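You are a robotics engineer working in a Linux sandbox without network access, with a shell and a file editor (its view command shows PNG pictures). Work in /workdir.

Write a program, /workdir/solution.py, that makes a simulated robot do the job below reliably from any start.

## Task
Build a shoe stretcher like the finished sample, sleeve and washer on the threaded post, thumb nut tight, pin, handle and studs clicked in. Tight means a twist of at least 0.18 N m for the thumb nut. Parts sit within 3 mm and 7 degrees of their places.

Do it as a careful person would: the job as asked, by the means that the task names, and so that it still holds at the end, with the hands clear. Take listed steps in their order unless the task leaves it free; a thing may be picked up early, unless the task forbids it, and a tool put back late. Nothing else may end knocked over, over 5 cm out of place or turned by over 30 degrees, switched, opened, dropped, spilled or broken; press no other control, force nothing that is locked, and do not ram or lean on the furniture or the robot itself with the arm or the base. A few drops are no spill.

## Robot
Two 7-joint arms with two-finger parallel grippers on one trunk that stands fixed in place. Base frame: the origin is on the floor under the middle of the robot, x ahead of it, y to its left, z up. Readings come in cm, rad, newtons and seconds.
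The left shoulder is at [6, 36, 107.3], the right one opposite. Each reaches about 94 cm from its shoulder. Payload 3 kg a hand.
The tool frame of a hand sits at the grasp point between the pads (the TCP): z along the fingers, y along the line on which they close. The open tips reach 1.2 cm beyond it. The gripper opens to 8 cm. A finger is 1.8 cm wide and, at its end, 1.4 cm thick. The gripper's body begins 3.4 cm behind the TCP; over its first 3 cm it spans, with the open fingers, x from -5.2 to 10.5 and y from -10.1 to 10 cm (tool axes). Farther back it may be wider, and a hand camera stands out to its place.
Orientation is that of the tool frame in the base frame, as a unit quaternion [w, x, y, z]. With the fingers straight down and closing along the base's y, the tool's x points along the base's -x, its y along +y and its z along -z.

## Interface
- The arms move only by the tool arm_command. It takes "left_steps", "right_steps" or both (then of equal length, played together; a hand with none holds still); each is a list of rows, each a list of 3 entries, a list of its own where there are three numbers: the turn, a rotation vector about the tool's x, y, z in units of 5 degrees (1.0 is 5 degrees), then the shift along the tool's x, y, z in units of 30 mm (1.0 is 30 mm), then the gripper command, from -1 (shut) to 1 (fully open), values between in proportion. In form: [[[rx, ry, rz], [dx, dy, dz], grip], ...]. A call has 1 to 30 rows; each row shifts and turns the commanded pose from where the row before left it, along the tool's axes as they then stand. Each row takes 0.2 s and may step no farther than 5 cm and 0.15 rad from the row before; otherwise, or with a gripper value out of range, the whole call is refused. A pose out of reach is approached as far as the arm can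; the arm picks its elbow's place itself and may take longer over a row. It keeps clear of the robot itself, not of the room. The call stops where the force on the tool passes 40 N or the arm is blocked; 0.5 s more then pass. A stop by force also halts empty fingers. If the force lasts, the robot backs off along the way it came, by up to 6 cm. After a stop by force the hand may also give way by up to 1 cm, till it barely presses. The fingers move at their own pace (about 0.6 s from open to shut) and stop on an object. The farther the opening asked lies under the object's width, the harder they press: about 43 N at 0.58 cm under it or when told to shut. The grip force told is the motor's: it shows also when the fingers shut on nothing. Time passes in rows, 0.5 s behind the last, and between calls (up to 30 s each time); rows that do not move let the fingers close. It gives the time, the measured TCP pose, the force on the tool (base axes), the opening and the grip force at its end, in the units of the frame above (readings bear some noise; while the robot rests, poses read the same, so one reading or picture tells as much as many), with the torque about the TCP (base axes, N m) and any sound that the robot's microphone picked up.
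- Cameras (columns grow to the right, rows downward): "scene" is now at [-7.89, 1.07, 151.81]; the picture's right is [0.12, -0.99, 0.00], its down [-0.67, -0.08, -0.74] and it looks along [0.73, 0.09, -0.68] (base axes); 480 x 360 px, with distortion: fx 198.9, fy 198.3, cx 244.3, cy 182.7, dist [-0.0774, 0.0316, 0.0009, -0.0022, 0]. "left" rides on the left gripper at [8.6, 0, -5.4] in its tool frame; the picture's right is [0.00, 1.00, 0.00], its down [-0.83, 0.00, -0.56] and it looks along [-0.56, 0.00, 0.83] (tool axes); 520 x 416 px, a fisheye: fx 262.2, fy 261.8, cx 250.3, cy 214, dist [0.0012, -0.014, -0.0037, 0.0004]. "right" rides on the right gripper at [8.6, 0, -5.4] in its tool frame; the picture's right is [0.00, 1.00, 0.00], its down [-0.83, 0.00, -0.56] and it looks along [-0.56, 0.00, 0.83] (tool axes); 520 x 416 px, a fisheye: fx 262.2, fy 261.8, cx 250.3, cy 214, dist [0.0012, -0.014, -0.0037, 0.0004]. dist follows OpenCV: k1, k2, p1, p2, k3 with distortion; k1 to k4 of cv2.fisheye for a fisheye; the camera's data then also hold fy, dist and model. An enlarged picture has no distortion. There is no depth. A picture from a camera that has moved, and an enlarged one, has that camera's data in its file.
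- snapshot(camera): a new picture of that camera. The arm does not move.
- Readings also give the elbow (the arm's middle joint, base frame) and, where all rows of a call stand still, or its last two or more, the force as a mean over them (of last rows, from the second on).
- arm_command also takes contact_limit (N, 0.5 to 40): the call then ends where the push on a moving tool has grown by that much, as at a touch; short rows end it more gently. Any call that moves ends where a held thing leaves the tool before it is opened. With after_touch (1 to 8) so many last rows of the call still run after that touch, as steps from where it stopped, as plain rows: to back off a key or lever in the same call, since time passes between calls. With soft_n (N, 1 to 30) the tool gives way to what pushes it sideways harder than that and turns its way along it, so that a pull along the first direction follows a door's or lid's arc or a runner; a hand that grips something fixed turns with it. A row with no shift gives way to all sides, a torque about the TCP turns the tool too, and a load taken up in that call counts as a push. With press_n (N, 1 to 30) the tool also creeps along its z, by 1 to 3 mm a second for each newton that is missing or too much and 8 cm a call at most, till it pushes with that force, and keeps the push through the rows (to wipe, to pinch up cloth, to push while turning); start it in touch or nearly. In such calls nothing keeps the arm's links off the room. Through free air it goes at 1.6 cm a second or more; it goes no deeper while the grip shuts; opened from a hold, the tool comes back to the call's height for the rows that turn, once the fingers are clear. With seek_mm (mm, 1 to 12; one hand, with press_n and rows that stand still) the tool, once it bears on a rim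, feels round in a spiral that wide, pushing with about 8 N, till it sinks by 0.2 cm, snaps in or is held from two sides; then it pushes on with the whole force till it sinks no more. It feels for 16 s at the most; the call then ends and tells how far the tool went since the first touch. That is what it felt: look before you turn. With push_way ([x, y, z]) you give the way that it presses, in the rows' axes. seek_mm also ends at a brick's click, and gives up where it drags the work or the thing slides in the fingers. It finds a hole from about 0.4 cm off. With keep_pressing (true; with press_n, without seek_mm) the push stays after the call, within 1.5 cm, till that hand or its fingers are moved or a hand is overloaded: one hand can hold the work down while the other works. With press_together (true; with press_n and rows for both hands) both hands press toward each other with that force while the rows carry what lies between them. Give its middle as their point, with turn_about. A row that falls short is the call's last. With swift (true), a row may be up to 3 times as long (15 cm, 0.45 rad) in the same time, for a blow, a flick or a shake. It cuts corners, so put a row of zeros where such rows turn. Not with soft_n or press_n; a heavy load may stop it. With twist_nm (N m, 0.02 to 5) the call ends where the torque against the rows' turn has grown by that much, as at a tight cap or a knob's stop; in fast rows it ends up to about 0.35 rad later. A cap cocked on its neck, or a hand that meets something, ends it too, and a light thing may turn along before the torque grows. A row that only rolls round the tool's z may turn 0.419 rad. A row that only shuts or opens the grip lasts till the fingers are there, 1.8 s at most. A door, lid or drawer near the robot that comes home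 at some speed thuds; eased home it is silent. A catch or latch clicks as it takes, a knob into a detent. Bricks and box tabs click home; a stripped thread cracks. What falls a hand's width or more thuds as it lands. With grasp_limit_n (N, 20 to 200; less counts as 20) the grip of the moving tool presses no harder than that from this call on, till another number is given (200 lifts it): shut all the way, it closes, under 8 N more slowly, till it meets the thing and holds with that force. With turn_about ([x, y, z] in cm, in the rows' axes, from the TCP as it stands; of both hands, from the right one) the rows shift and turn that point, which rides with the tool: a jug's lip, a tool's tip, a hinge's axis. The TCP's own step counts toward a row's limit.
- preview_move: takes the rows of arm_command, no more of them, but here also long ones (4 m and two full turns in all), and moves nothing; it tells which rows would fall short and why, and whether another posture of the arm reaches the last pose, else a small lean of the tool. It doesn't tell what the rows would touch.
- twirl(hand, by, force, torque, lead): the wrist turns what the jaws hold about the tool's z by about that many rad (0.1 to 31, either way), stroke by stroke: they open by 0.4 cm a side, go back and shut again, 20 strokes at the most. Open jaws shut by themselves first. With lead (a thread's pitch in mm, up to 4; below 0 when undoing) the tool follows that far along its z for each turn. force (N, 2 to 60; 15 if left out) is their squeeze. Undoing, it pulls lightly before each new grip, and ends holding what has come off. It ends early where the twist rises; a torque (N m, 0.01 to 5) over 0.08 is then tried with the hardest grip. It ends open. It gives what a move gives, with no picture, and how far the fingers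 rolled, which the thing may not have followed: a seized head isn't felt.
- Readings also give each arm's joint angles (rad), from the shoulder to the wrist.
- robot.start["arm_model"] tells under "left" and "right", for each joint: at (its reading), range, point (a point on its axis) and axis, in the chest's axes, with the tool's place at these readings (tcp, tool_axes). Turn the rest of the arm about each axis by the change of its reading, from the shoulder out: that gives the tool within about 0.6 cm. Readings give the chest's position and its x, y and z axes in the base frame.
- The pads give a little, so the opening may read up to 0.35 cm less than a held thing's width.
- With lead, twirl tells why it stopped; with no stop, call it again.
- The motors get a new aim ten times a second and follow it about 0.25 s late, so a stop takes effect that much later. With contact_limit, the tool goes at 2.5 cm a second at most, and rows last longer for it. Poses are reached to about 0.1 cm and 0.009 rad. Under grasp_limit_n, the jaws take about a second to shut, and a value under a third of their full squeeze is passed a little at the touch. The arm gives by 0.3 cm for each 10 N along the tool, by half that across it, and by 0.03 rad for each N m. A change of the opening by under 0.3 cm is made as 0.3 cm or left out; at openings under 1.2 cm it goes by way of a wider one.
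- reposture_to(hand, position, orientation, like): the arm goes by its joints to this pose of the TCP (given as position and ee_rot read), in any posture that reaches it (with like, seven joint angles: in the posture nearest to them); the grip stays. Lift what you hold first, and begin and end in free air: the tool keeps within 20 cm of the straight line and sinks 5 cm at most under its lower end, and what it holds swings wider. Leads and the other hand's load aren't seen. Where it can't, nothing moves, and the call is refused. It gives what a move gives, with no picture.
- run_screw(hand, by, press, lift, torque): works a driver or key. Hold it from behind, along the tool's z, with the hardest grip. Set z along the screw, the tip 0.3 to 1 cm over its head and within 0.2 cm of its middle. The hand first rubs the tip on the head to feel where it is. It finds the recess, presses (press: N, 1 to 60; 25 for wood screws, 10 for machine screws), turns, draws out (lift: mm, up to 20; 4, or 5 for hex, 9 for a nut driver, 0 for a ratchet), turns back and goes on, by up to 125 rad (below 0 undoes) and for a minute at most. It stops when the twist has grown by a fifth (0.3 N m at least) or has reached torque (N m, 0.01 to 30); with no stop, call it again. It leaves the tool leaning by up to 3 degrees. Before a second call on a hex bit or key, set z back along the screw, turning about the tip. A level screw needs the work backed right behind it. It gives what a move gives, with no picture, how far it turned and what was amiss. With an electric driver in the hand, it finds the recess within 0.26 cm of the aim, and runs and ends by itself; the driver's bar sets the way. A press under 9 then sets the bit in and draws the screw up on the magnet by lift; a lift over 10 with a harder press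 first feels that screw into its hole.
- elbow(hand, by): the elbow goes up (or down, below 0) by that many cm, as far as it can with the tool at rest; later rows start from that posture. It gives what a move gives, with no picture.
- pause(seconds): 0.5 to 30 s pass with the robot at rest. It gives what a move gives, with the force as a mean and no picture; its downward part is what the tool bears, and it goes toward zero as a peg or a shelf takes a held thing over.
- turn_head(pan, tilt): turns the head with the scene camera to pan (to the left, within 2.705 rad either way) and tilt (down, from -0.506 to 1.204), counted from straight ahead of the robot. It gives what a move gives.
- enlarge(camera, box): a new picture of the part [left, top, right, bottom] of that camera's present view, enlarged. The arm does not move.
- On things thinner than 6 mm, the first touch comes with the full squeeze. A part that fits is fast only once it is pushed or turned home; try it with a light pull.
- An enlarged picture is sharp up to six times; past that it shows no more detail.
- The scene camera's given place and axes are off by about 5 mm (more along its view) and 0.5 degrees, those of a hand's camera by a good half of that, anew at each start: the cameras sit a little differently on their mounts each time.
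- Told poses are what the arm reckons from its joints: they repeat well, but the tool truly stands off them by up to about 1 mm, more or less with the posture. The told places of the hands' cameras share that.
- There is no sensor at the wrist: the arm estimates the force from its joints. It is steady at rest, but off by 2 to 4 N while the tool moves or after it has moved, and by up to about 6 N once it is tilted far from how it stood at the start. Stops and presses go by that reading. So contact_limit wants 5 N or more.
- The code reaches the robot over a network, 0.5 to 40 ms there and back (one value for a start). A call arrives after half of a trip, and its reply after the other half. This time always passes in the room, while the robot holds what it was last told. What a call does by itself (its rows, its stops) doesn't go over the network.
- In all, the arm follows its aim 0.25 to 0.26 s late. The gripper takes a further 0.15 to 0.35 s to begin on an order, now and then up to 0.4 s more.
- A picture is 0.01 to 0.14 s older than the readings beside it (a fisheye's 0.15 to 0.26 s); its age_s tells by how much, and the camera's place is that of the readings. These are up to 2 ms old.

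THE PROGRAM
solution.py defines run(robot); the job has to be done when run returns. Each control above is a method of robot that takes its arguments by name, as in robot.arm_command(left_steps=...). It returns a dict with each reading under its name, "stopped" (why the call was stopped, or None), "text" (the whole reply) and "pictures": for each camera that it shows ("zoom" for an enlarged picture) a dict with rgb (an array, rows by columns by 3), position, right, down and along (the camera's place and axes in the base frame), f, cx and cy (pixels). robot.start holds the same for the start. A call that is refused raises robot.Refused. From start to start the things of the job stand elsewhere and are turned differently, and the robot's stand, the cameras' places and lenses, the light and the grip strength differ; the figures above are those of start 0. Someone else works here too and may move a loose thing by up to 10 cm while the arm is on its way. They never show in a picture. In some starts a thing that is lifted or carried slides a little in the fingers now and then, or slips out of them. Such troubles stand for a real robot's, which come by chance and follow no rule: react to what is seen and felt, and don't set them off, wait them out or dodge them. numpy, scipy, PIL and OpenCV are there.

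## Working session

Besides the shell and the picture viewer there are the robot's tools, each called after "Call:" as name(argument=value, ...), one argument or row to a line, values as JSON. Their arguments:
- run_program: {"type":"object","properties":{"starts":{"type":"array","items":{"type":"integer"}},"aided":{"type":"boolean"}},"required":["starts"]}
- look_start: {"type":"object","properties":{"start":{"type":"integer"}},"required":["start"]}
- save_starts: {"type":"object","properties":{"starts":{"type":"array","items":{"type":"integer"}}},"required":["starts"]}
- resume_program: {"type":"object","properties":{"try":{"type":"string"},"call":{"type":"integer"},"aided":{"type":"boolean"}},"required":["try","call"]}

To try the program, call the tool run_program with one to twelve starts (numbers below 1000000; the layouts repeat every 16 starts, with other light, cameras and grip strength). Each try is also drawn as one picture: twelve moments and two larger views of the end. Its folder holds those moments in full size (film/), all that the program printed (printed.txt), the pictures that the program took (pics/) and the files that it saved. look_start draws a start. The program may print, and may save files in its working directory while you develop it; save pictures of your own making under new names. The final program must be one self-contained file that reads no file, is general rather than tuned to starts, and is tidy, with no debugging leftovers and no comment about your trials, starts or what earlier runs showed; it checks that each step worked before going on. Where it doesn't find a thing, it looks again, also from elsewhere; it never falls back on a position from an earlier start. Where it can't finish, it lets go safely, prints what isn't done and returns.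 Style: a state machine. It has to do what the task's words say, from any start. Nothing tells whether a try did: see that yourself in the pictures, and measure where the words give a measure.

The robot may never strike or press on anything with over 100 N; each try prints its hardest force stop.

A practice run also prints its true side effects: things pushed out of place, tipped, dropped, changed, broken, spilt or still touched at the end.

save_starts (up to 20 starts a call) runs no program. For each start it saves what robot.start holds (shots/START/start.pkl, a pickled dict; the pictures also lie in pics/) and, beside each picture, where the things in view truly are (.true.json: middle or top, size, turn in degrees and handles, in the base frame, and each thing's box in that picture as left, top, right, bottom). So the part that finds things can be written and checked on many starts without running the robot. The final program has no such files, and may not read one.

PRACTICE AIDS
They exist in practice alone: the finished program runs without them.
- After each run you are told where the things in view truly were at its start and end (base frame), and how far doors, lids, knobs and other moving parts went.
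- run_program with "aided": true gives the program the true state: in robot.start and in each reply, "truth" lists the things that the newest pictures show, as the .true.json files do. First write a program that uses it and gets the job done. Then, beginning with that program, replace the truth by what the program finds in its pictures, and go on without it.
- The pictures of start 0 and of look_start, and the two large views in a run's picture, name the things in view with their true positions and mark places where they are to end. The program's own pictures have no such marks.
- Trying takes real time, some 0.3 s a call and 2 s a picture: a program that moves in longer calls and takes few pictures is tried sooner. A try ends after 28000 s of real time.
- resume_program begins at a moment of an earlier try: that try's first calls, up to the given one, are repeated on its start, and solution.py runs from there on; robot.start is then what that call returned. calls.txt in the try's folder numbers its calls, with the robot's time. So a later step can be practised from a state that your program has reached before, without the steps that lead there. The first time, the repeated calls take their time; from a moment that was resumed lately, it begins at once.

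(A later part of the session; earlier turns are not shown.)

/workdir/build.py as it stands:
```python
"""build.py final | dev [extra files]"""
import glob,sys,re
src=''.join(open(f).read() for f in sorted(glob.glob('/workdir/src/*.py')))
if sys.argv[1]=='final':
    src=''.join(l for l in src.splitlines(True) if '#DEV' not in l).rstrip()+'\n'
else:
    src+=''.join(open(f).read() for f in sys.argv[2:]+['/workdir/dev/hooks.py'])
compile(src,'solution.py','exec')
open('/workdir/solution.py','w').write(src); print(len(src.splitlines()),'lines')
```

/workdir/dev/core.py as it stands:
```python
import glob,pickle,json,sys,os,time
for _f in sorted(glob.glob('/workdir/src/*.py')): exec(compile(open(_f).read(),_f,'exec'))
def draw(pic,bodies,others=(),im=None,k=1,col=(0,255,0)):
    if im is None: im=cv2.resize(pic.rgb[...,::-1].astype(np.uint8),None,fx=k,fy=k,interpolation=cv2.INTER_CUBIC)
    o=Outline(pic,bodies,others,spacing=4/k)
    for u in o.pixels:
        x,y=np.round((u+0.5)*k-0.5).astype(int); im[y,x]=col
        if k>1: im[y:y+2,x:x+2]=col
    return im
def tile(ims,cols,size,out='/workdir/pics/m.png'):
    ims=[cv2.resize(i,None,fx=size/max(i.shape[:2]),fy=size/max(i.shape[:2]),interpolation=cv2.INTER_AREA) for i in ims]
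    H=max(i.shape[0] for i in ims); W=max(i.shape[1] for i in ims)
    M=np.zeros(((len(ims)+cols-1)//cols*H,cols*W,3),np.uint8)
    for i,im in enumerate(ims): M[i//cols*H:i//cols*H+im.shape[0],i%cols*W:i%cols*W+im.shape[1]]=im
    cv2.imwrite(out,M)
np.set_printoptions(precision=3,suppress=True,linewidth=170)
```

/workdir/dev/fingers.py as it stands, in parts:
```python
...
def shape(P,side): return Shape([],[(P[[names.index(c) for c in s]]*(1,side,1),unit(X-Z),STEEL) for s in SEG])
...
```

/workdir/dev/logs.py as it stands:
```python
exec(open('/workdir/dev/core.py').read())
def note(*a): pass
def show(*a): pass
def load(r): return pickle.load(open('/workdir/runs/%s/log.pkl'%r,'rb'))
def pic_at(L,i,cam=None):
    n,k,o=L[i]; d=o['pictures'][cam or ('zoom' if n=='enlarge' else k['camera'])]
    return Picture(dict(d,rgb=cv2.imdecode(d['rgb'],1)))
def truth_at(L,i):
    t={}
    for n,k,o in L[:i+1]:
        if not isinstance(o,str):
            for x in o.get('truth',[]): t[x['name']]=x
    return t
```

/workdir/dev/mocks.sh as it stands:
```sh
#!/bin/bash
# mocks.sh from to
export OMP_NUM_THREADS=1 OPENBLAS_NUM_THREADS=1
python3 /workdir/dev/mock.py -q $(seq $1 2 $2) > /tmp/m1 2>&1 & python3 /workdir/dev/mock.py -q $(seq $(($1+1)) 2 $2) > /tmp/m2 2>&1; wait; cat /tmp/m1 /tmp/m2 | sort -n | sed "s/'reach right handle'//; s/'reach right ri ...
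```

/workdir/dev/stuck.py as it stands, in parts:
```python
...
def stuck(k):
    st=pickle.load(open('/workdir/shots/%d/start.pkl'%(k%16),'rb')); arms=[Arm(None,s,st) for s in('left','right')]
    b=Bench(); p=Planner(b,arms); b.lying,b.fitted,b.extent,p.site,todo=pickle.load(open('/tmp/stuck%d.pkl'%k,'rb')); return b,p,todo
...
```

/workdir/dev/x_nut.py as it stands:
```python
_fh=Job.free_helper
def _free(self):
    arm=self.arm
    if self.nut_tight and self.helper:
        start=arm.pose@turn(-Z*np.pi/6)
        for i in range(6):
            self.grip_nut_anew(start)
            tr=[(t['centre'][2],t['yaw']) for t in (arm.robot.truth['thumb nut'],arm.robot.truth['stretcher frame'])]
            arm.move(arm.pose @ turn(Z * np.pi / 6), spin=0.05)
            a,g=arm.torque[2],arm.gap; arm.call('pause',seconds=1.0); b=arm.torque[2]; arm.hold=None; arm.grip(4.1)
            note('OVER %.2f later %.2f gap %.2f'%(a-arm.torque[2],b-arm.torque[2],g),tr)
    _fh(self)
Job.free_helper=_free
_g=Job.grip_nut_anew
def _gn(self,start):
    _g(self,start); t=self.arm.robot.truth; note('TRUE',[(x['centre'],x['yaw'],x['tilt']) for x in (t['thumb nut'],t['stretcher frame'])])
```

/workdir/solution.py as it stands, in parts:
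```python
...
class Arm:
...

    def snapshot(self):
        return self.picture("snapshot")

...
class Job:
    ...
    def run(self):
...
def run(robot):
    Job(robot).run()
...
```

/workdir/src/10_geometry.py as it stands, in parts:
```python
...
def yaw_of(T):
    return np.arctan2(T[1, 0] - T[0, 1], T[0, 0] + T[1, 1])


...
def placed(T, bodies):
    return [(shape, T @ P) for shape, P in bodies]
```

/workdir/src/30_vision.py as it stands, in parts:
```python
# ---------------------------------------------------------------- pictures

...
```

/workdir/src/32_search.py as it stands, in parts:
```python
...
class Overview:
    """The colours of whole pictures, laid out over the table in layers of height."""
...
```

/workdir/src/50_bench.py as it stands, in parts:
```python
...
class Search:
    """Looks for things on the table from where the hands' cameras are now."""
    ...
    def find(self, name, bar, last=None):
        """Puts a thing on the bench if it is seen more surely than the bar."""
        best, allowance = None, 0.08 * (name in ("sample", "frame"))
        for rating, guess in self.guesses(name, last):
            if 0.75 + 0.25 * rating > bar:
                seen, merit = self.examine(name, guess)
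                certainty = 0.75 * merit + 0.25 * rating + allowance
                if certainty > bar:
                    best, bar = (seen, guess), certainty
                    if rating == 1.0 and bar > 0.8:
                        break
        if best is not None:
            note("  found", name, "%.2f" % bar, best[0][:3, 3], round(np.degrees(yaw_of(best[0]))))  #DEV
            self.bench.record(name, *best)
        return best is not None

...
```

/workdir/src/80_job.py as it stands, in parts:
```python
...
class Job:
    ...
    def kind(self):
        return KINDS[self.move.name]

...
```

Call:
run_program(
  starts=[0,2,3,6,8,13],
  aided=true,
)

```text
start 0: the program ran to its end; ended at 5 s after 8 calls; force stops 0; side effects: none; picture: runs/023_start0/film.png
truly, at the start (base frame, cm): stretcher frame middle [75.4, 11.8, 78.4], turned 177.0 degrees; spreader sleeve middle [69.8, 10.5, 77.3], turned -7.0 degrees; left toe half middle [62.3, 35.5, 77.4], turned -12.0 degrees; right toe half middle [78.9, 31.3, 77.4], turned -1.0 degrees; bridge plate middle [68.9, -4.1, 77.4], turned -106.0 degrees; washer middle [62.3, -3.1, 79.0], turned -88.0 degrees; stretcher heel middle [79.5, -8.3, 78.0], turned 117.0 degrees; thumb nut middle [71.4, -30.2, 76.7], turned -109.0 degrees; lock pin middle [61.7, 10.1, 78.0], turned -88.0 degrees; stretcher handle middle [74.0, -21.3, 76.7], turned -170.0 degrees; pressure stud middle [61.4, 19.5, 78.4], turned -88.0 degrees; pressure stud middle [61.6, 14.9, 78.4], turned -88.0 degrees; peg block middle [61.8, 8.1, 77.4], turned -88.0 degrees; rest block middle [68.9, -4.1, 76.6], turned -106.0 degrees; finished sample stretcher middle [86.0, 25.0, 78.8], turned 0.0 degrees
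truly, at the end (base frame, cm): stretcher frame middle [75.4, 11.8, 78.4], turned 177.0 degrees; spreader sleeve middle [69.8, 10.5, 77.3], turned -7.0 degrees; left toe half middle [62.3, 35.5, 77.4], turned -12.0 degrees; right toe half middle [78.9, 31.3, 77.4], turned -1.0 degrees; bridge plate middle [68.9, -4.1, 77.4], turned -106.0 degrees; washer middle [62.3, -3.1, 79.0], turned -88.0 degrees; stretcher heel middle [79.5, -8.3, 78.0], turned 117.0 degrees; thumb nut middle [71.4, -30.2, 76.7], turned -109.0 degrees; lock pin middle [61.7, 10.1, 78.0], turned -88.0 degrees; stretcher handle middle [74.0, -21.3, 76.7], turned -170.0 degrees; pressure stud middle [61.4, 19.5, 78.4], turned -88.0 degrees; pressure stud middle [61.6, 14.9, 78.4], turned -88.0 degrees; peg block middle [61.8, 8.1, 77.4], turned -88.0 degrees; rest block middle [68.9, -4.1, 76.6], turned -106.0 degrees; finished sample stretcher middle [86.0, 25.0, 78.8], turned 0.0 degrees
ate()
  File "solution.py", line 1736, in begin
    arm.calibrate()
    ~~~~~~~~~~~~~^^
  File "solution.py", line 1190, in calibrate
    fit = Fit(sights, SAME, CAMERA_MOUNT[:3, 3], freedom(0.25, 0.2))
  File "solution.py", line 637, in __init__
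    for state in self._search(outlines) if outlines else ():
                 ~~~~~~~~~~~~^^^^^^^^^^
  File "solution.py", line 673, in _search
    states = (leaders[:, None] + steps @ modes.T).reshape(-1, len(start))
                                                                  ^^^^^
NameError: name 'start' is not defined. Did you mean: 'apart'?

[8 5s] real 8 s, cpu 1 s

start 2: the program ran to its end; ended at 5 s after 8 calls; force stops 0; side effects: none; picture: runs/023_start2/film.png
truly, at the start (base frame, cm): stretcher frame middle [67.2, -1.0, 78.4], turned 7.0 degrees; spreader sleeve middle [56.1, 19.5, 77.3], turned -6.0 degrees; left toe half middle [63.4, 23.4, 77.4], turned 0.0 degrees; right toe half middle [70.7, 22.8, 77.4], turned 26.0 degrees; bridge plate middle [56.5, -19.2, 77.4], turned -100.0 degrees; washer middle [59.6, -12.3, 79.0], turned -87.0 degrees; stretcher heel middle [67.4, -26.6, 78.0], turned -25.0 degrees; thumb nut middle [76.4, -19.7, 76.7], turned -6.0 degrees; lock pin middle [58.8, 0.9, 78.0], turned -87.0 degrees; stretcher handle middle [59.2, -5.6, 79.5], turned -87.0 degrees; pressure stud middle [58.3, 10.4, 78.4], turned -87.0 degrees; pressure stud middle [58.6, 5.7, 78.4], turned -87.0 degrees; rest block middle [56.5, -19.2, 76.6], turned -100.0 degrees; finished sample stretcher middle [81.0, 15.0, 78.8], turned 0.0 degrees; shoe box lid middle [95.1, -24.9, 99.8], turned -90.0 degrees; empty size 38 shoe box middle [95.1, -24.9, 98.3], turned -90.0 degrees
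truly, at the end (base frame, cm): stretcher frame middle [67.2, -1.0, 78.4], turned 7.0 degrees; spreader sleeve middle [56.1, 19.5, 77.3], turned -6.0 degrees; left toe half middle [63.4, 23.4, 77.4], turned 0.0 degrees; right toe half middle [70.7, 22.8, 77.4], turned 26.0 degrees; bridge plate middle [56.5, -19.2, 77.4], turned -100.0 degrees; washer middle [59.6, -12.3, 79.0], turned -87.0 degrees; stretcher heel middle [67.4, -26.6, 78.0], turned -25.0 degrees; thumb nut middle [76.4, -19.7, 76.7], turned -6.0 degrees; lock pin middle [58.8, 0.9, 78.0], turned -87.0 degrees; stretcher handle middle [59.2, -5.6, 79.5], turned -87.0 degrees; pressure stud middle [58.3, 10.4, 78.4], turned -87.0 degrees; pressure stud middle [58.6, 5.7, 78.4], turned -87.0 degrees; rest block middle [56.5, -19.2, 76.6], turned -100.0 degrees; finished sample stretcher middle [81.0, 15.0, 78.8], turned 0.0 degrees; shoe box lid middle [95.1, -24.9, 99.8], turned -90.0 degrees; empty size 38 shoe box middle [95.1, -24.9, 98.3], turned -90.0 degrees
ate()
  File "solution.py", line 1736, in begin
    arm.calibrate()
    ~~~~~~~~~~~~~^^
  File "solution.py", line 1190, in calibrate
    fit = Fit(sights, SAME, CAMERA_MOUNT[:3, 3], freedom(0.25, 0.2))
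  File "solution.py", line 637, in __init__
    for state in self._search(outlines) if outlines else ():
                 ~~~~~~~~~~~~^^^^^^^^^^
  File "solution.py", line 673, in _search
    states = (leaders[:, None] + steps @ modes.T).reshape(-1, len(start))
                                                                  ^^^^^
NameError: name 'start' is not defined. Did you mean: 'apart'?

[8 5s] real 7 s, cpu 1 s

start 3: the program ran to its end; ended at 6 s after 8 calls; force stops 0; side effects: none; picture: runs/023_start3/film.png
truly, at the start (base frame, cm): stretcher frame middle [77.7, -12.9, 78.4], turned 4.0 degrees; spreader sleeve middle [71.4, -18.4, 77.3], turned -74.0 degrees; left toe half middle [61.4, 17.1, 77.4], turned -3.0 degrees; right toe half middle [76.3, 18.4, 77.4], turned 8.0 degrees; bridge plate middle [64.9, -30.3, 77.4], turned -59.0 degrees; washer middle [62.0, -16.9, 79.0], turned -95.0 degrees; stretcher heel middle [69.1, -40.7, 78.0], turned -67.0 degrees; thumb nut middle [73.3, -29.6, 76.7], turned -27.0 degrees; lock pin middle [63.1, -3.8, 78.0], turned -95.0 degrees; stretcher handle middle [66.1, -12.4, 76.7], turned 138.0 degrees; pressure stud middle [63.9, 5.7, 78.4], turned -95.0 degrees; pressure stud middle [63.5, 1.0, 78.4], turned -95.0 degrees; rest block middle [64.9, -30.3, 76.6], turned -59.0 degrees; peg block middle [62.9, -5.8, 77.4], turned -95.0 degrees; finished sample stretcher middle [86.0, 10.0, 78.8], turned 0.0 degrees
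truly, at the end (base frame, cm): stretcher frame middle [77.7, -12.9, 78.4], turned 4.0 degrees; spreader sleeve middle [71.4, -18.4, 77.3], turned -74.0 degrees; left toe half middle [61.4, 17.1, 77.4], turned -3.0 degrees; right toe half middle [76.3, 18.4, 77.4], turned 8.0 degrees; bridge plate middle [64.9, -30.3, 77.4], turned -59.0 degrees; washer middle [62.0, -16.9, 79.0], turned -95.0 degrees; stretcher heel middle [69.1, -40.7, 78.0], turned -67.0 degrees; thumb nut middle [73.3, -29.6, 76.7], turned -27.0 degrees; lock pin middle [63.1, -3.8, 78.0], turned -95.0 degrees; stretcher handle middle [66.1, -12.4, 76.7], turned 138.0 degrees; pressure stud middle [63.9, 5.7, 78.4], turned -95.0 degrees; pressure stud middle [63.5, 1.0, 78.4], turned -95.0 degrees; rest block middle [64.9, -30.3, 76.6], turned -59.0 degrees; peg block middle [62.9, -5.8, 77.4], turned -95.0 degrees; finished sample stretcher middle [86.0, 10.0, 78.8], turned 0.0 degrees
ate()
  File "solution.py", line 1736, in begin
    arm.calibrate()
    ~~~~~~~~~~~~~^^
  File "solution.py", line 1190, in calibrate
    fit = Fit(sights, SAME, CAMERA_MOUNT[:3, 3], freedom(0.25, 0.2))
  File "solution.py", line 637, in __init__
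    for state in self._search(outlines) if outlines else ():
                 ~~~~~~~~~~~~^^^^^^^^^^
  File "solution.py", line 673, in _search
    states = (leaders[:, None] + steps @ modes.T).reshape(-1, len(start))
                                                                  ^^^^^
NameError: name 'start' is not defined. Did you mean: 'apart'?

[8 6s] real 9 s, cpu 1 s

start 6: the program ran to its end; ended at 5 s after 8 calls; force stops 0; side effects: none; picture: runs/023_start6/film.png
truly, at the start (base frame, cm): stretcher frame middle [82.7, -3.7, 78.4], turned -3.0 degrees; spreader sleeve middle [78.0, 13.9, 77.3], turned -128.0 degrees; left toe half middle [71.1, 27.3, 77.4], turned -5.0 degrees; right toe half middle [80.8, 26.8, 77.4], turned 10.0 degrees; bridge plate middle [74.3, -12.4, 77.4], turned -71.0 degrees; washer middle [67.4, -9.6, 79.0], turned -88.0 degrees; stretcher heel middle [76.5, -22.5, 78.0], turned -126.0 degrees; thumb nut middle [82.3, -32.4, 76.7], turned -44.0 degrees; lock pin middle [66.9, 3.6, 78.0], turned -88.0 degrees; stretcher handle middle [78.8, -4.7, 76.7], turned -90.0 degrees; pressure stud middle [66.5, 13.1, 78.4], turned -88.0 degrees; pressure stud middle [66.7, 8.4, 78.4], turned -88.0 degrees; peg block middle [67.0, 1.6, 77.4], turned -88.0 degrees; rest block middle [74.3, -12.4, 76.6], turned -71.0 degrees; finished sample stretcher middle [91.0, 15.0, 78.8], turned 0.0 degrees
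truly, at the end (base frame, cm): stretcher frame middle [82.7, -3.7, 78.4], turned -3.0 degrees; spreader sleeve middle [78.0, 13.9, 77.3], turned -128.0 degrees; left toe half middle [71.1, 27.3, 77.4], turned -5.0 degrees; right toe half middle [80.8, 26.8, 77.4], turned 10.0 degrees; bridge plate middle [74.3, -12.4, 77.4], turned -71.0 degrees; washer middle [67.4, -9.6, 79.0], turned -88.0 degrees; stretcher heel middle [76.5, -22.5, 78.0], turned -126.0 degrees; thumb nut middle [82.3, -32.4, 76.7], turned -44.0 degrees; lock pin middle [66.9, 3.6, 78.0], turned -88.0 degrees; stretcher handle middle [78.8, -4.7, 76.7], turned -90.0 degrees; pressure stud middle [66.5, 13.1, 78.4], turned -88.0 degrees; pressure stud middle [66.7, 8.4, 78.4], turned -88.0 degrees; peg block middle [67.0, 1.6, 77.4], turned -88.0 degrees; rest block middle [74.3, -12.4, 76.6], turned -71.0 degrees; finished sample stretcher middle [91.0, 15.0, 78.8], turned 0.0 degrees
ate()
  File "solution.py", line 1736, in begin
    arm.calibrate()
    ~~~~~~~~~~~~~^^
  File "solution.py", line 1190, in calibrate
    fit = Fit(sights, SAME, CAMERA_MOUNT[:3, 3], freedom(0.25, 0.2))
  File "solution.py", line 637, in __init__
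    for state in self._search(outlines) if outlines else ():
                 ~~~~~~~~~~~~^^^^^^^^^^
  File "solution.py", line 673, in _search
    states = (leaders[:, None] + steps @ modes.T).reshape(-1, len(start))
                                                                  ^^^^^
NameError: name 'start' is not defined. Did you mean: 'apart'?

[8 5s] real 10 s, cpu 1 s

start 8: the program ran to its end; ended at 5 s after 8 calls; force stops 0; side effects: none; picture: runs/023_start8/film.png
truly, at the start (base frame, cm): stretcher frame middle [79.0, -4.4, 78.4], turned 10.0 degrees; spreader sleeve middle [80.0, -22.4, 77.3], turned 38.0 degrees; left toe half middle [70.4, 20.0, 77.4], turned -28.0 degrees; right toe half middle [81.2, 20.7, 77.4], turned 16.0 degrees; bridge plate middle [68.8, -31.4, 77.4], turned -68.0 degrees; washer middle [69.3, -15.0, 79.0], turned -94.0 degrees; stretcher heel middle [79.0, -41.4, 78.0], turned -56.0 degrees; thumb nut middle [72.2, -44.0, 76.7], turned -111.0 degrees; lock pin middle [70.2, -1.9, 78.0], turned -94.0 degrees; stretcher handle middle [79.2, -29.2, 76.7], turned 178.0 degrees; pressure stud middle [70.9, 7.6, 78.4], turned -94.0 degrees; pressure stud middle [70.6, 2.9, 78.4], turned -94.0 degrees; rest block middle [68.8, -31.4, 76.6], turned -68.0 degrees; peg block middle [70.1, -3.9, 77.4], turned -94.0 degrees
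truly, at the end (base frame, cm): stretcher frame middle [79.0, -4.4, 78.4], turned 10.0 degrees; spreader sleeve middle [80.0, -22.4, 77.3], turned 38.0 degrees; left toe half middle [70.4, 20.0, 77.4], turned -28.0 degrees; right toe half middle [81.2, 20.7, 77.4], turned 16.0 degrees; bridge plate middle [68.8, -31.4, 77.4], turned -68.0 degrees; washer middle [69.3, -15.0, 79.0], turned -94.0 degrees; stretcher heel middle [79.0, -41.4, 78.0], turned -56.0 degrees; thumb nut middle [72.2, -44.0, 76.7], turned -111.0 degrees; lock pin middle [70.2, -1.9, 78.0], turned -94.0 degrees; stretcher handle middle [79.2, -29.2, 76.7], turned 178.0 degrees; pressure stud middle [70.9, 7.6, 78.4], turned -94.0 degrees; pressure stud middle [70.6, 2.9, 78.4], turned -94.0 degrees; rest block middle [68.8, -31.4, 76.6], turned -68.0 degrees; peg block middle [70.1, -3.9, 77.4], turned -94.0 degrees
ate()
  File "solution.py", line 1736, in begin
    arm.calibrate()
    ~~~~~~~~~~~~~^^
  File "solution.py", line 1190, in calibrate
    fit = Fit(sights, SAME, CAMERA_MOUNT[:3, 3], freedom(0.25, 0.2))
  File "solution.py", line 637, in __init__
    for state in self._search(outlines) if outlines else ():
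                 ~~~~~~~~~~~~^^^^^^^^^^
  File "solution.py", line 673, in _search
    states = (leaders[:, None] + steps @ modes.T).reshape(-1, len(start))
                                                                  ^^^^^
NameError: name 'start' is not defined. Did you mean: 'apart'?

[8 5s] real 10 s, cpu 1 s

start 13: the program ran to its end; ended at 5 s after 8 calls; force stops 0; side effects: none; picture: runs/023_start13/film.png
truly, at the start (base frame, cm): stretcher frame middle [74.5, 2.9, 78.4], turned -6.0 degrees; spreader sleeve middle [78.7, 20.0, 77.3], turned 113.0 degrees; left toe half middle [66.2, 26.6, 77.4], turned 19.0 degrees; right toe half middle [73.7, 25.1, 77.4], turned -1.0 degrees; bridge plate middle [67.5, -24.9, 77.4], turned -104.0 degrees; washer middle [64.0, -12.4, 79.0], turned -88.0 degrees; stretcher heel middle [71.0, -35.9, 78.0], turned -118.0 degrees; thumb nut middle [80.0, -17.0, 76.7], turned -124.0 degrees; lock pin middle [63.4, 0.8, 78.0], turned -88.0 degrees; stretcher handle middle [68.9, -7.3, 76.7], turned -113.0 degrees; pressure stud middle [63.0, 10.3, 78.4], turned -88.0 degrees; pressure stud middle [63.2, 5.6, 78.4], turned -88.0 degrees; rest block middle [67.5, -24.9, 76.6], turned -104.0 degrees; finished sample stretcher middle [86.0, 15.1, 78.8], turned 0.0 degrees; peg block middle [63.5, -1.2, 77.4], turned -88.0 degrees; shoe box lid middle [100.1, -24.9, 99.8], turned -90.0 degrees
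truly, at the end (base frame, cm): stretcher frame middle [74.5, 2.9, 78.4], turned -6.0 degrees; spreader sleeve middle [78.7, 20.0, 77.3], turned 113.0 degrees; left toe half middle [66.2, 26.6, 77.4], turned 19.0 degrees; right toe half middle [73.7, 25.1, 77.4], turned -1.0 degrees; bridge plate middle [67.5, -24.9, 77.4], turned -104.0 degrees; washer middle [64.0, -12.4, 79.0], turned -88.0 degrees; stretcher heel middle [71.0, -35.9, 78.0], turned -118.0 degrees; thumb nut middle [80.0, -17.0, 76.7], turned -124.0 degrees; lock pin middle [63.4, 0.8, 78.0], turned -88.0 degrees; stretcher handle middle [68.9, -7.3, 76.7], turned -113.0 degrees; pressure stud middle [63.0, 10.3, 78.4], turned -88.0 degrees; pressure stud middle [63.2, 5.6, 78.4], turned -88.0 degrees; rest block middle [67.5, -24.9, 76.6], turned -104.0 degrees; finished sample stretcher middle [86.0, 15.1, 78.8], turned 0.0 degrees; peg block middle [63.5, -1.2, 77.4], turned -88.0 degrees; shoe box lid middle [100.1, -24.9, 99.8], turned -90.0 degrees
ate()
  File "solution.py", line 1736, in begin
    arm.calibrate()
    ~~~~~~~~~~~~~^^
  File "solution.py", line 1190, in calibrate
    fit = Fit(sights, SAME, CAMERA_MOUNT[:3, 3], freedom(0.25, 0.2))
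  File "solution.py", line 637, in __init__
    for state in self._search(outlines) if outlines else ():
                 ~~~~~~~~~~~~^^^^^^^^^^
  File "solution.py", line 673, in _search
    states = (leaders[:, None] + steps @ modes.T).reshape(-1, len(start))
                                                                  ^^^^^
NameError: name 'start' is not defined. Did you mean: 'apart'?

[8 5s] real 9 s, cpu 1 s
```

```bash
cd /workdir && sed -i 's/reshape(-1, len(start))/reshape(-1, 6)/' src/30_vision.py && cat >> build.py <<'E'
# static check: undefined globals, unused definitions, unknown attributes
import symtable,builtins,ast,re as _re
_s=open('/workdir/solution.py').read(); _t=symtable.symtable(_s,'s','exec'); _g={x.get_name() for x in _t.get_symbols() if x.is_assigned() or x.is_imported()}|set(dir(builtins))
def _w(t):
    for x in t.get_symbols():
        if x.is_global() and x.is_referenced() and x.get_name() not in _g: print('UNDEFINED',x.get_name(),'in',t.get_name())
    for c in t.get_children(): _w(c)
_w(_t)
import numpy,cv2,itertools,functools,contextlib,scipy.spatial,time,pickle,traceback
_A=ast.parse(_s); _d=set()
for n in ast.walk(_A):
    if isinstance(n,(ast.FunctionDef,ast.ClassDef)): _d.add(n.name)
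    elif isinstance(n,ast.Attribute) and isinstance(n.ctx,ast.Store): _d.add(n.attr)
    elif isinstance(n,ast.Name) and isinstance(n.ctx,ast.Store): _d.add(n.id)
_k=set(_d)|set(' '.join(_re.findall(r'namedtuple\("\w+", "(.*?)"',_s)).split())|{'Refused','start','equations','simplices','neighbors'}
for o in(numpy,numpy.ndarray,numpy.linalg,numpy.random,numpy.add,cv2,itertools,functools,contextlib,scipy.spatial.transform.Rotation,dict,list,set,str,time,pickle,traceback,sys.stdout): _k|=set(dir(o))
_u={n.attr for n in ast.walk(_A) if isinstance(n,ast.Attribute)}-_k-{'_replace'}
if _u: print('UNKNOWN ATTR',_u)
_u=[n for n in _d if len(_re.findall(r'\b%s\b'%n,_s))==1 and not n.startswith('_')]
if _u: print('unused',_u)
E
cat > dev/replay.py <<'E'
"""replay.py run...: runs the program on a log up to the end of the first survey"""
exec(open('/workdir/dev/logs.py').read())
np.set_printoptions(precision=1)
class End(Exception): pass
class R:
    class Refused(Exception): pass
    def __init__(s,L): s.L=L; s.i=0; s.start=s.un(L[0][2])
    def un(s,o): return dict(o,pictures={c:dict(p,rgb=cv2.imdecode(p['rgb'],1)) for c,p in o.get('pictures',{}).items()})
    def __getattr__(s,n):
        def f(**k):
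            L=s.L; j=s.i+1
            while L[j][0] in('enlarge','snapshot','pause'): j+=1
            if n=='pause': return s.un(L[s.i+1][2] if L[s.i+1][0]=='pause' else L[s.i][2])
            if n in('enlarge','snapshot'):
                c=[x for x in L[s.i+1:j] if x[0]==n and x[1]['camera']==k['camera']]
                return s.un(min(c,key=lambda x:np.abs(np.subtract(x[1].get('box',0),k.get('box',0))).sum())[2])
            s.i=j; return s.un(L[j][2])
        return f
OUT=[]
def note(*a):
    if 'found' in a[0]: OUT.append('%s %s'%(a[1],a[2][1:])+(' %s %s'%a[3:] if a[1] in sys.argv else ''))
    if a[0] in('SETBACK','plan'): OUT.append(str(a[:3])); raise End
for r in sys.argv[1:]:
    if '_start' not in r: continue
    OUT.clear()
    try: run(R(load(r)))
    except End: pass
    print(r,', '.join(OUT))
E
python3 build.py dev dev/x_nut.py; python3 dev/replay.py 022_start8 022_start7 022_start0 022_start14 "peg block"
```

```text
2243 lines
unused ['anchors', 'swing']
022_start8 sample .92, sample .00, peg block .92 [70.2 -4.1 75.9] -94, frame .02, right toe .97, left toe .97, heel .96, bridge .94, rest block .00, right stud .00, left stud .00, handle .87, nut .97, sleeve .98, pin .89, washer .93, ('plan', 'sleeve', 'right')
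022_start7 sample .94, sample .01, frame .95, right toe .99, left toe .96, heel .97, bridge .96, rest block .96, handle .90, nut .98, peg block .74 [63.1 -2.  76. ] -90, right stud .00, left stud .00, sleeve .94, pin .74, washer .91, ('plan', 'sleeve', 'left')
022_start0 sample .90, sample .98, peg block .77 [61.8  8.  76. ] -88, frame .92, right toe .99, left toe .99, heel .94, bridge .96, rest block .96, right stud .00, left stud .00, handle .85, nut .94, sleeve .93, pin .88, washer .87, ('plan', 'sleeve', 'left')
survey: not found: left toe
022_start14 sample .94, sample .97, peg block .91 [52.  17.8 76.1] -86, frame .93, right toe .00, heel .96, bridge .92, rest block .00, right stud .00, left stud .00, handle .91, nut .00, sleeve .99, pin .82, washer .87, ('SETBACK', Setback('not found: left toe'))
```

```bash
cd /workdir && cat > /tmp/a.py <<'E'
import sys
src=open('/workdir/dev/replay.py').read(); i=src.index('for r in sys.argv')
exec(src[:i]); IM=[]
_F=Fit; _e=Search.examine; LAST=[0]
class Fit(_F):
    def __init__(s,*a): super().__init__(*a); LAST[0]=s
def ex(s,name,guess):
    r=_e(s,name,guess); f=LAST[0]
    if name=='peg block':
        print(name,guess[:2,3],round(np.degrees(yaw_of(guess))),'sup %.2f seen %.2f merit %.2f'%(f.support,f.seen,r[1]),end=' | ')
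        if len(IM)<4 and r[1]>.55: IM.extend(draw(p,placed(f.pose,b),o,k=2) for p,b,o in f.sights)
    return r
Search.examine=ex
_c=Overview.candidates
def cand(s,kind,b,n):
    c=_c(s,kind,b,n)
    if kind.shape.high[0]>13: print([round(float(x[0]),2) for x in c])
    return c
Overview.candidates=cand
for r in('022_start7','022_start0'):
    try: run(R(load(r)))
    except End: pass
    del IM[(2 if r[-1]=='7' else 3):]
tile(IM,3,500)
E
python3 /tmp/a.py
```

```text
[0.79, 0.56, 0.55, 0.54, 0.54, 0.53, 0.52, 0.52]
peg block [62.9 -2.1] -89 sup 0.72 seen 1.00 merit 0.72 | peg block [75.9 23.9] -89 sup 0.23 seen 0.76 merit 0.23 | peg block [76.2 18.4] -87 sup 0.25 seen 0.90 merit 0.25 | peg block [77.   1.7] 93 sup 0.14 seen 0.47 merit 0.14 | peg block [75.5 18.7] 93 sup 0.20 seen 0.86 merit 0.20 | peg block [76.1 14.4] -92 sup 0.25 seen 1.00 merit 0.25 | peg block [77.5  3.2] 93 sup 0.15 seen 0.47 merit 0.15 | peg block [63.3 -2.3] 90 sup 0.54 seen 1.00 merit 0.54 | [0.79, 0.52, 0.49, 0.49, 0.48, 0.48, 0.47, 0.47]
peg block [62.9 -2.1] -89 sup 0.72 seen 1.00 merit 0.72 | peg block [63.3 -2.3] 90 sup 0.54 seen 1.00 merit 0.54 | peg block [62.9 11.4] -89 sup 0.55 seen 0.68 merit 0.55 | peg block [ 63.3 -16.8] 90 sup 0.45 seen 0.81 merit 0.45 | peg block [63.3 -5.8] 90 sup 0.59 seen 1.00 merit 0.59 | peg block [ 63.3 -11.3] 90 sup 0.50 seen 1.00 merit 0.50 | peg block [60.6 -2.7] -77 sup 0.19 seen 1.00 merit 0.19 | peg block [62.9 -5.6] -89 sup 0.43 seen 0.94 merit 0.43 | [0.75, 0.53, 0.51, 0.51, 0.5, 0.5, 0.5, 0.49]
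peg block [61.9  7.8] -89 sup 0.78 seen 1.00 merit 0.78 | peg block [61.9  8.1] 93 sup 0.59 seen 1.00 merit 0.59 | peg block [61.9  4.3] -89 sup 0.55 seen 1.00 merit 0.55 | peg block [62.2 -1.4] 90 sup 0.57 seen 1.00 merit 0.57 | peg block [76.7 21.8] 75 sup 0.22 seen 0.95 merit 0.22 | peg block [62.2 -6.4] 90 sup 0.45 seen 0.81 merit 0.45 | peg block [77.  22.6] -107 sup 0.19 seen 1.00 merit 0.19 | peg block [77.5 38.8] -84 sup 0.30 seen 0.55 merit 0.30 | 
```

View /workdir/pics/m.png

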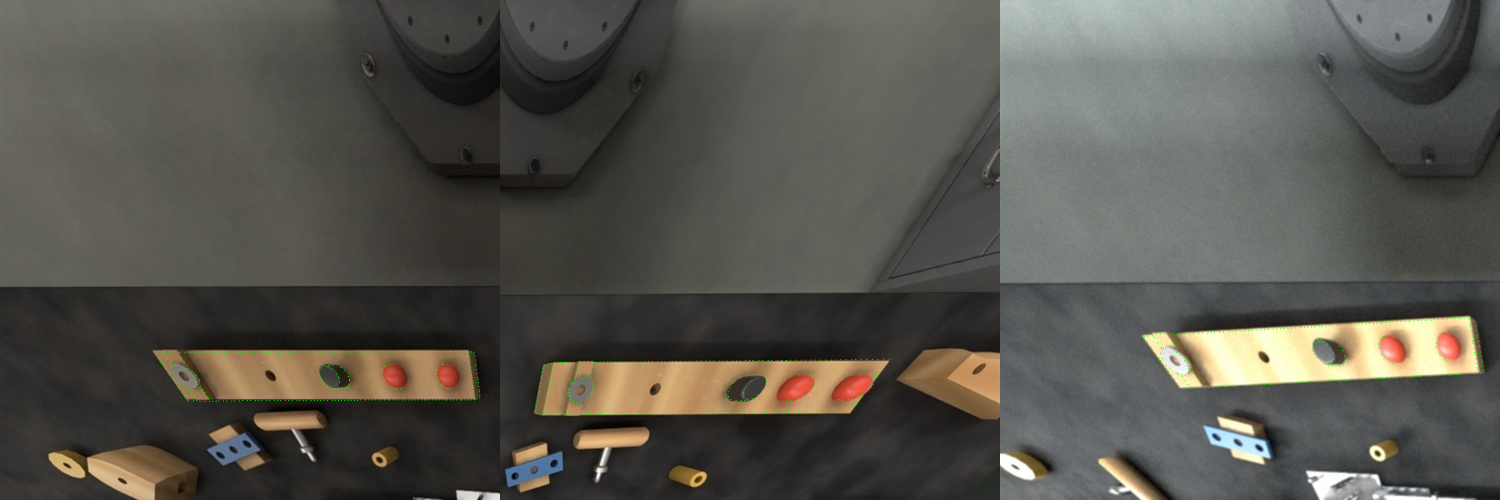

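```bash
cd /workdir && sed -i 's/0.08 \* (name in ("sample", "frame"))/0.08 * (KINDS[name].shape.radius > 10)/' src/50_bench.py && python3 build.py dev dev/x_nut.py
```

```text
2243 lines
unused ['anchors', 'swing']
```

Call:
run_program(
  starts=[0,2,3,6,8,13],
  aided=true,
)

```text
start 0: the program ran to its end; ended at 2503 s after 1240 calls; force stops 0; side effects: none; picture: runs/024_start0/film.png
truly, at the start (base frame, cm): stretcher frame middle [75.4, 11.8, 78.4], turned 177.0 degrees; spreader sleeve middle [69.8, 10.5, 77.3], turned -7.0 degrees; left toe half middle [62.3, 35.5, 77.4], turned -12.0 degrees; right toe half middle [78.9, 31.3, 77.4], turned -1.0 degrees; bridge plate middle [68.9, -4.1, 77.4], turned -106.0 degrees; washer middle [62.3, -3.1, 79.0], turned -88.0 degrees; stretcher heel middle [79.5, -8.3, 78.0], turned 117.0 degrees; thumb nut middle [71.4, -30.2, 76.7], turned -109.0 degrees; lock pin middle [61.7, 10.1, 78.0], turned -88.0 degrees; stretcher handle middle [74.0, -21.3, 76.7], turned -170.0 degrees; pressure stud middle [61.4, 19.5, 78.4], turned -88.0 degrees; pressure stud middle [61.6, 14.9, 78.4], turned -88.0 degrees; peg block middle [61.8, 8.1, 77.4], turned -88.0 degrees; rest block middle [68.9, -4.1, 76.6], turned -106.0 degrees; finished sample stretcher middle [86.0, 25.0, 78.8], turned 0.0 degrees
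truly, at the end (base frame, cm): stretcher frame middle [74.6, 11.5, 78.4], turned 164.0 degrees; left toe half middle [73.4, 0.4, 77.7], turned 165.0 degrees; right toe half middle [69.8, 1.4, 77.7], turned 165.0 degrees; bridge plate middle [72.7, 4.9, 79.3], turned 164.0 degrees; stretcher heel middle [76.2, 16.9, 78.0], turned 164.0 degrees; thumb nut middle [72.7, 4.8, 80.4], turned -6.0 degrees; lock pin middle [76.1, 16.8, 79.3], turned -73.0 degrees; stretcher handle middle [77.5, 21.7, 79.1], turned -13.0 degrees; pressure stud middle [69.9, 1.3, 79.2], turned -137.0 degrees; pressure stud middle [73.2, 0.4, 79.2], turned -77.0 degrees
truly, parts that move: stapler arm turns from 0 (shut) to 9 (open) degrees: -0 at the start, -0 to -0 on the way, -0 at the end
tighten: the nut does not go down
tighten: the nut does not go down
fetch: the left stud is not where it was expected
The shoe stretcher is built.
[1240 2503s] real 4499 s, cpu 129 s

start 2: the program ran to its end; ended at 2242 s after 1021 calls; force stops 0; side effects: none; picture: runs/024_start2/film.png
truly, at the start (base frame, cm): stretcher frame middle [67.2, -1.0, 78.4], turned 7.0 degrees; spreader sleeve middle [56.1, 19.5, 77.3], turned -6.0 degrees; left toe half middle [63.4, 23.4, 77.4], turned 0.0 degrees; right toe half middle [70.7, 22.8, 77.4], turned 26.0 degrees; bridge plate middle [56.5, -19.2, 77.4], turned -100.0 degrees; washer middle [59.6, -12.3, 79.0], turned -87.0 degrees; stretcher heel middle [67.4, -26.6, 78.0], turned -25.0 degrees; thumb nut middle [76.4, -19.7, 76.7], turned -6.0 degrees; lock pin middle [58.8, 0.9, 78.0], turned -87.0 degrees; stretcher handle middle [59.2, -5.6, 79.5], turned -87.0 degrees; pressure stud middle [58.3, 10.4, 78.4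], turned -87.0 degrees; pressure stud middle [58.6, 5.7, 78.4], turned -87.0 degrees; rest block middle [56.5, -19.2, 76.6], turned -100.0 degrees; finished sample stretcher middle [81.0, 15.0, 78.8], turned 0.0 degrees; shoe box lid middle [95.1, -24.9, 99.8], turned -90.0 degrees; empty size 38 shoe box middle [95.1, -24.9, 98.3], turned -90.0 degrees
truly, at the end (base frame, cm): stretcher frame middle [67.6, -0.4, 78.4], turned -4.0 degrees; spreader sleeve middle [68.1, 6.5, 77.6], turned 27.0 degrees; left toe half middle [66.5, 10.8, 77.7], turned -3.0 degrees; right toe half middle [70.3, 10.5, 77.7], turned -4.0 degrees; bridge plate middle [68.1, 6.5, 79.3], turned -5.0 degrees; washer middle [68.1, 6.5, 79.6], turned -97.0 degrees; stretcher heel middle [67.2, -5.9, 78.0], turned -4.0 degrees; thumb nut middle [68.2, 6.5, 80.4], turned -56.0 degrees; lock pin middle [67.2, -5.9, 79.3], turned -96.0 degrees; stretcher handle middle [66.9, -11.0, 79.1], turned 176.0 degrees; pressure stud middle [66.7, 10.9, 79.2], turned -62.0 degrees; pressure stud middle [70.1, 10.6, 79.2], turned -93.0 degrees
truly, parts that move: stapler arm turns from 0 (shut) to 9 (open) degrees: -0 at the start, -0 to -0 on the way, -0 at the end
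tighten: the nut does not go down
tighten: the nut does not go down
The shoe stretcher is built.
[1021 2242s] real 4015 s, cpu 107 s

start 3: the program ran to its end; ended at 2334 s after 1059 calls; force stops 0; side effects: none; picture: runs/024_start3/film.png
truly, at the start (base frame, cm): stretcher frame middle [77.7, -12.9, 78.4], turned 4.0 degrees; spreader sleeve middle [71.4, -18.4, 77.3], turned -74.0 degrees; left toe half middle [61.4, 17.1, 77.4], turned -3.0 degrees; right toe half middle [76.3, 18.4, 77.4], turned 8.0 degrees; bridge plate middle [64.9, -30.3, 77.4], turned -59.0 degrees; washer middle [62.0, -16.9, 79.0], turned -95.0 degrees; stretcher heel middle [69.1, -40.7, 78.0], turned -67.0 degrees; thumb nut middle [73.3, -29.6, 76.7], turned -27.0 degrees; lock pin middle [63.1, -3.8, 78.0], turned -95.0 degrees; stretcher handle middle [66.1, -12.4, 76.7], turned 138.0 degrees; pressure stud middle [63.9, 5.7, 78.4], turned -95.0 degrees; pressure stud middle [63.5, 1.0, 78.4], turned -95.0 degrees; rest block middle [64.9, -30.3, 76.6], turned -59.0 degrees; peg block middle [62.9, -5.8, 77.4], turned -95.0 degrees; finished sample stretcher middle [86.0, 10.0, 78.8], turned 0.0 degrees
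truly, at the end (base frame, cm): stretcher frame middle [73.6, -1.8, 78.4], turned 7.0 degrees; spreader sleeve middle [72.9, 5.2, 77.6], turned -63.0 degrees; left toe half middle [70.5, 9.0, 77.7], turned 7.0 degrees; right toe half middle [74.2, 9.4, 77.7], turned 7.0 degrees; bridge plate middle [72.9, 5.1, 79.3], turned 7.0 degrees; stretcher heel middle [74.3, -7.3, 78.0], turned 6.0 degrees; thumb nut middle [72.8, 5.1, 80.4], turned -126.0 degrees; lock pin middle [74.3, -7.3, 79.3], turned -116.0 degrees; stretcher handle middle [74.9, -12.3, 79.1], turned -175.0 degrees; pressure stud middle [70.6, 9.1, 79.2], turned 127.0 degrees; pressure stud middle [74.0, 9.5, 79.2], turned -82.0 degrees
truly, parts that move: stapler arm turns from 0 (shut) to 9 (open) degrees: -0 at the start, -0 to -0 on the way, -0 at the end
tighten: the nut does not go down
present: the frame is not where it was
The shoe stretcher is built.
[1059 2334s] real 4136 s, cpu 117 s

start 6: the program ran to its end; ended at 245 s after 244 calls; force stops 0; side effects: none; picture: runs/024_start6/film.png
truly, at the start (base frame, cm): stretcher frame middle [82.7, -3.7, 78.4], turned -3.0 degrees; spreader sleeve middle [78.0, 13.9, 77.3], turned -128.0 degrees; left toe half middle [71.1, 27.3, 77.4], turned -5.0 degrees; right toe half middle [80.8, 26.8, 77.4], turned 10.0 degrees; bridge plate middle [74.3, -12.4, 77.4], turned -71.0 degrees; washer middle [67.4, -9.6, 79.0], turned -88.0 degrees; stretcher heel middle [76.5, -22.5, 78.0], turned -126.0 degrees; thumb nut middle [82.3, -32.4, 76.7], turned -44.0 degrees; lock pin middle [66.9, 3.6, 78.0], turned -88.0 degrees; stretcher handle middle [78.8, -4.7, 76.7], turned -90.0 degrees; pressure stud middle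 [66.5, 13.1, 78.4], turned -88.0 degrees; pressure stud middle [66.7, 8.4, 78.4], turned -88.0 degrees; peg block middle [67.0, 1.6, 77.4], turned -88.0 degrees; rest block middle [74.3, -12.4, 76.6], turned -71.0 degrees; finished sample stretcher middle [91.0, 15.0, 78.8], turned 0.0 degrees
truly, at the end (base frame, cm): stretcher frame middle [82.7, -3.7, 78.4], turned -3.0 degrees; spreader sleeve middle [78.0, 13.9, 77.3], turned -128.0 degrees; left toe half middle [73.2, 24.3, 77.3], turned 106.0 degrees; right toe half middle [80.8, 26.8, 77.4], turned 10.0 degrees; bridge plate middle [74.3, -12.4, 77.4], turned -71.0 degrees; washer middle [67.4, -9.6, 79.0], turned -88.0 degrees; stretcher heel middle [76.5, -22.5, 78.0], turned -126.0 degrees; thumb nut middle [82.3, -32.4, 76.7], turned -44.0 degrees; lock pin middle [66.9, 3.6, 78.0], turned -88.0 degrees; stretcher handle middle [78.8, -4.7, 76.7], turned -90.0 degrees; pressure stud middle [66.5, 13.1, 78.4], turned -88.0 degrees; pressure stud middle [66.7, 8.4, 78.4], turned -88.0 degrees
truly, parts that move: stapler arm turns from 0 (shut) to 9 (open) degrees: -0 at the start, -0 to -0 on the way, -0 at the end
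set_down: the part left the fingers
fetch: the left toe is not where it was expected
fetch: the left toe is not where it was expected
fetch: the left toe is not where it was expected
fetch: the left toe is not where it was expected
fetch: the left toe is not where it was expected
Not done: sleeve, right toe, left toe, bridge, washer, nut, heel, pin, handle, right stud, left stud
[244 245s] real 430 s, cpu 78 s

start 8: the program ran to its end; ended at 505 s after 443 calls; force stops 0; side effects: none; picture: runs/024_start8/film.png
truly, at the start (base frame, cm): stretcher frame middle [79.0, -4.4, 78.4], turned 10.0 degrees; spreader sleeve middle [80.0, -22.4, 77.3], turned 38.0 degrees; left toe half middle [70.4, 20.0, 77.4], turned -28.0 degrees; right toe half middle [81.2, 20.7, 77.4], turned 16.0 degrees; bridge plate middle [68.8, -31.4, 77.4], turned -68.0 degrees; washer middle [69.3, -15.0, 79.0], turned -94.0 degrees; stretcher heel middle [79.0, -41.4, 78.0], turned -56.0 degrees; thumb nut middle [72.2, -44.0, 76.7], turned -111.0 degrees; lock pin middle [70.2, -1.9, 78.0], turned -94.0 degrees; stretcher handle middle [79.2, -29.2, 76.7], turned 178.0 degrees; pressure stud middle [70.9, 7.6, 78.4], turned -94.0 degrees; pressure stud middle [70.6, 2.9, 78.4], turned -94.0 degrees; rest block middle [68.8, -31.4, 76.6], turned -68.0 degrees; peg block middle [70.1, -3.9, 77.4], turned -94.0 degrees
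truly, at the end (base frame, cm): stretcher frame middle [79.9, -4.2, 78.4], turned 15.0 degrees; spreader sleeve middle [78.0, 2.5, 77.6], turned 84.0 degrees; left toe half middle [75.1, 5.9, 77.7], turned 17.0 degrees; right toe half middle [78.7, 6.8, 77.7], turned 16.0 degrees; bridge plate middle [78.0, 2.5, 79.3], turned -163.0 degrees; washer middle [78.1, 2.5, 79.6], turned 73.0 degrees; stretcher heel middle [79.0, -41.4, 78.0], turned -56.0 degrees; thumb nut middle [78.0, 2.5, 81.0], turned 18.0 degrees; lock pin middle [67.5, -1.7, 78.0], turned -97.0 degrees; stretcher handle middle [79.2, -29.2, 76.7], turned 178.0 degrees; pressure stud middle [66.3, 7.5, 78.4], turned -78.0 degrees; pressure stud middle [67.0, 3.0, 78.4], turned -70.0 degrees
truly, parts that move: stapler arm turns from 0 (shut) to 9 (open) degrees: -0 at the start, -0 to -0 on the way, -0 at the end
fetch: the left toe is not where it was expected
steady: the fingers did not close on the rail
fetch: the fingers met something above the frame
fetch: the fingers met something above the frame
fetch: the fingers met something above the frame
fetch: the fingers met something above the frame
fetch: the fingers met something above the frame
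Not done: nut, heel, pin, handle, right stud, left stud
[443 505s] real 787 s, cpu 92 s

start 13: the program ran to its end; ended at 1055 s after 628 calls; force stops 0; side effects: none; picture: runs/024_start13/film.png
truly, at the start (base frame, cm): stretcher frame middle [74.5, 2.9, 78.4], turned -6.0 degrees; spreader sleeve middle [78.7, 20.0, 77.3], turned 113.0 degrees; left toe half middle [66.2, 26.6, 77.4], turned 19.0 degrees; right toe half middle [73.7, 25.1, 77.4], turned -1.0 degrees; bridge plate middle [67.5, -24.9, 77.4], turned -104.0 degrees; washer middle [64.0, -12.4, 79.0], turned -88.0 degrees; stretcher heel middle [71.0, -35.9, 78.0], turned -118.0 degrees; thumb nut middle [80.0, -17.0, 76.7], turned -124.0 degrees; lock pin middle [63.4, 0.8, 78.0], turned -88.0 degrees; stretcher handle middle [68.9, -7.3, 76.7], turned -113.0 degrees; pressure stud middle [63.0, 10.3, 78.4], turned -88.0 degrees; pressure stud middle [63.2, 5.6, 78.4], turned -88.0 degrees; rest block middle [67.5, -24.9, 76.6], turned -104.0 degrees; finished sample stretcher middle [86.0, 15.1, 78.8], turned 0.0 degrees; peg block middle [63.5, -1.2, 77.4], turned -88.0 degrees; shoe box lid middle [100.1, -24.9, 99.8], turned -90.0 degrees
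truly, at the end (base frame, cm): stretcher frame middle [74.4, 2.8, 78.4], turned -5.0 degrees; spreader sleeve middle [75.1, 9.8, 77.6], turned 109.0 degrees; left toe half middle [73.6, 14.0, 77.7], turned -5.0 degrees; right toe half middle [77.3, 13.6, 77.7], turned -6.0 degrees; bridge plate middle [75.1, 9.7, 79.3], turned -6.0 degrees; washer middle [75.1, 9.7, 79.6], turned -96.0 degrees; stretcher heel middle [74.0, -2.7, 78.0], turned -5.0 degrees; thumb nut middle [75.1, 9.8, 80.4], turned -146.0 degrees; lock pin middle [73.9, -2.7, 79.3], turned -98.0 degrees; stretcher handle middle [73.4, -7.8, 79.1], turned -6.0 degrees; pressure stud middle [73.8, 14.1, 79.2], turned -64.0 degrees; pressure stud middle [77.2, 13.7, 79.2], turned -94.0 degrees
truly, parts that move: stapler arm turns from 0 (shut) to 9 (open) degrees: -0 at the start, -0 to -0 on the way, -0 at the end
The shoe stretcher is built.
[628 1055s] real 1865 s, cpu 78 s
```

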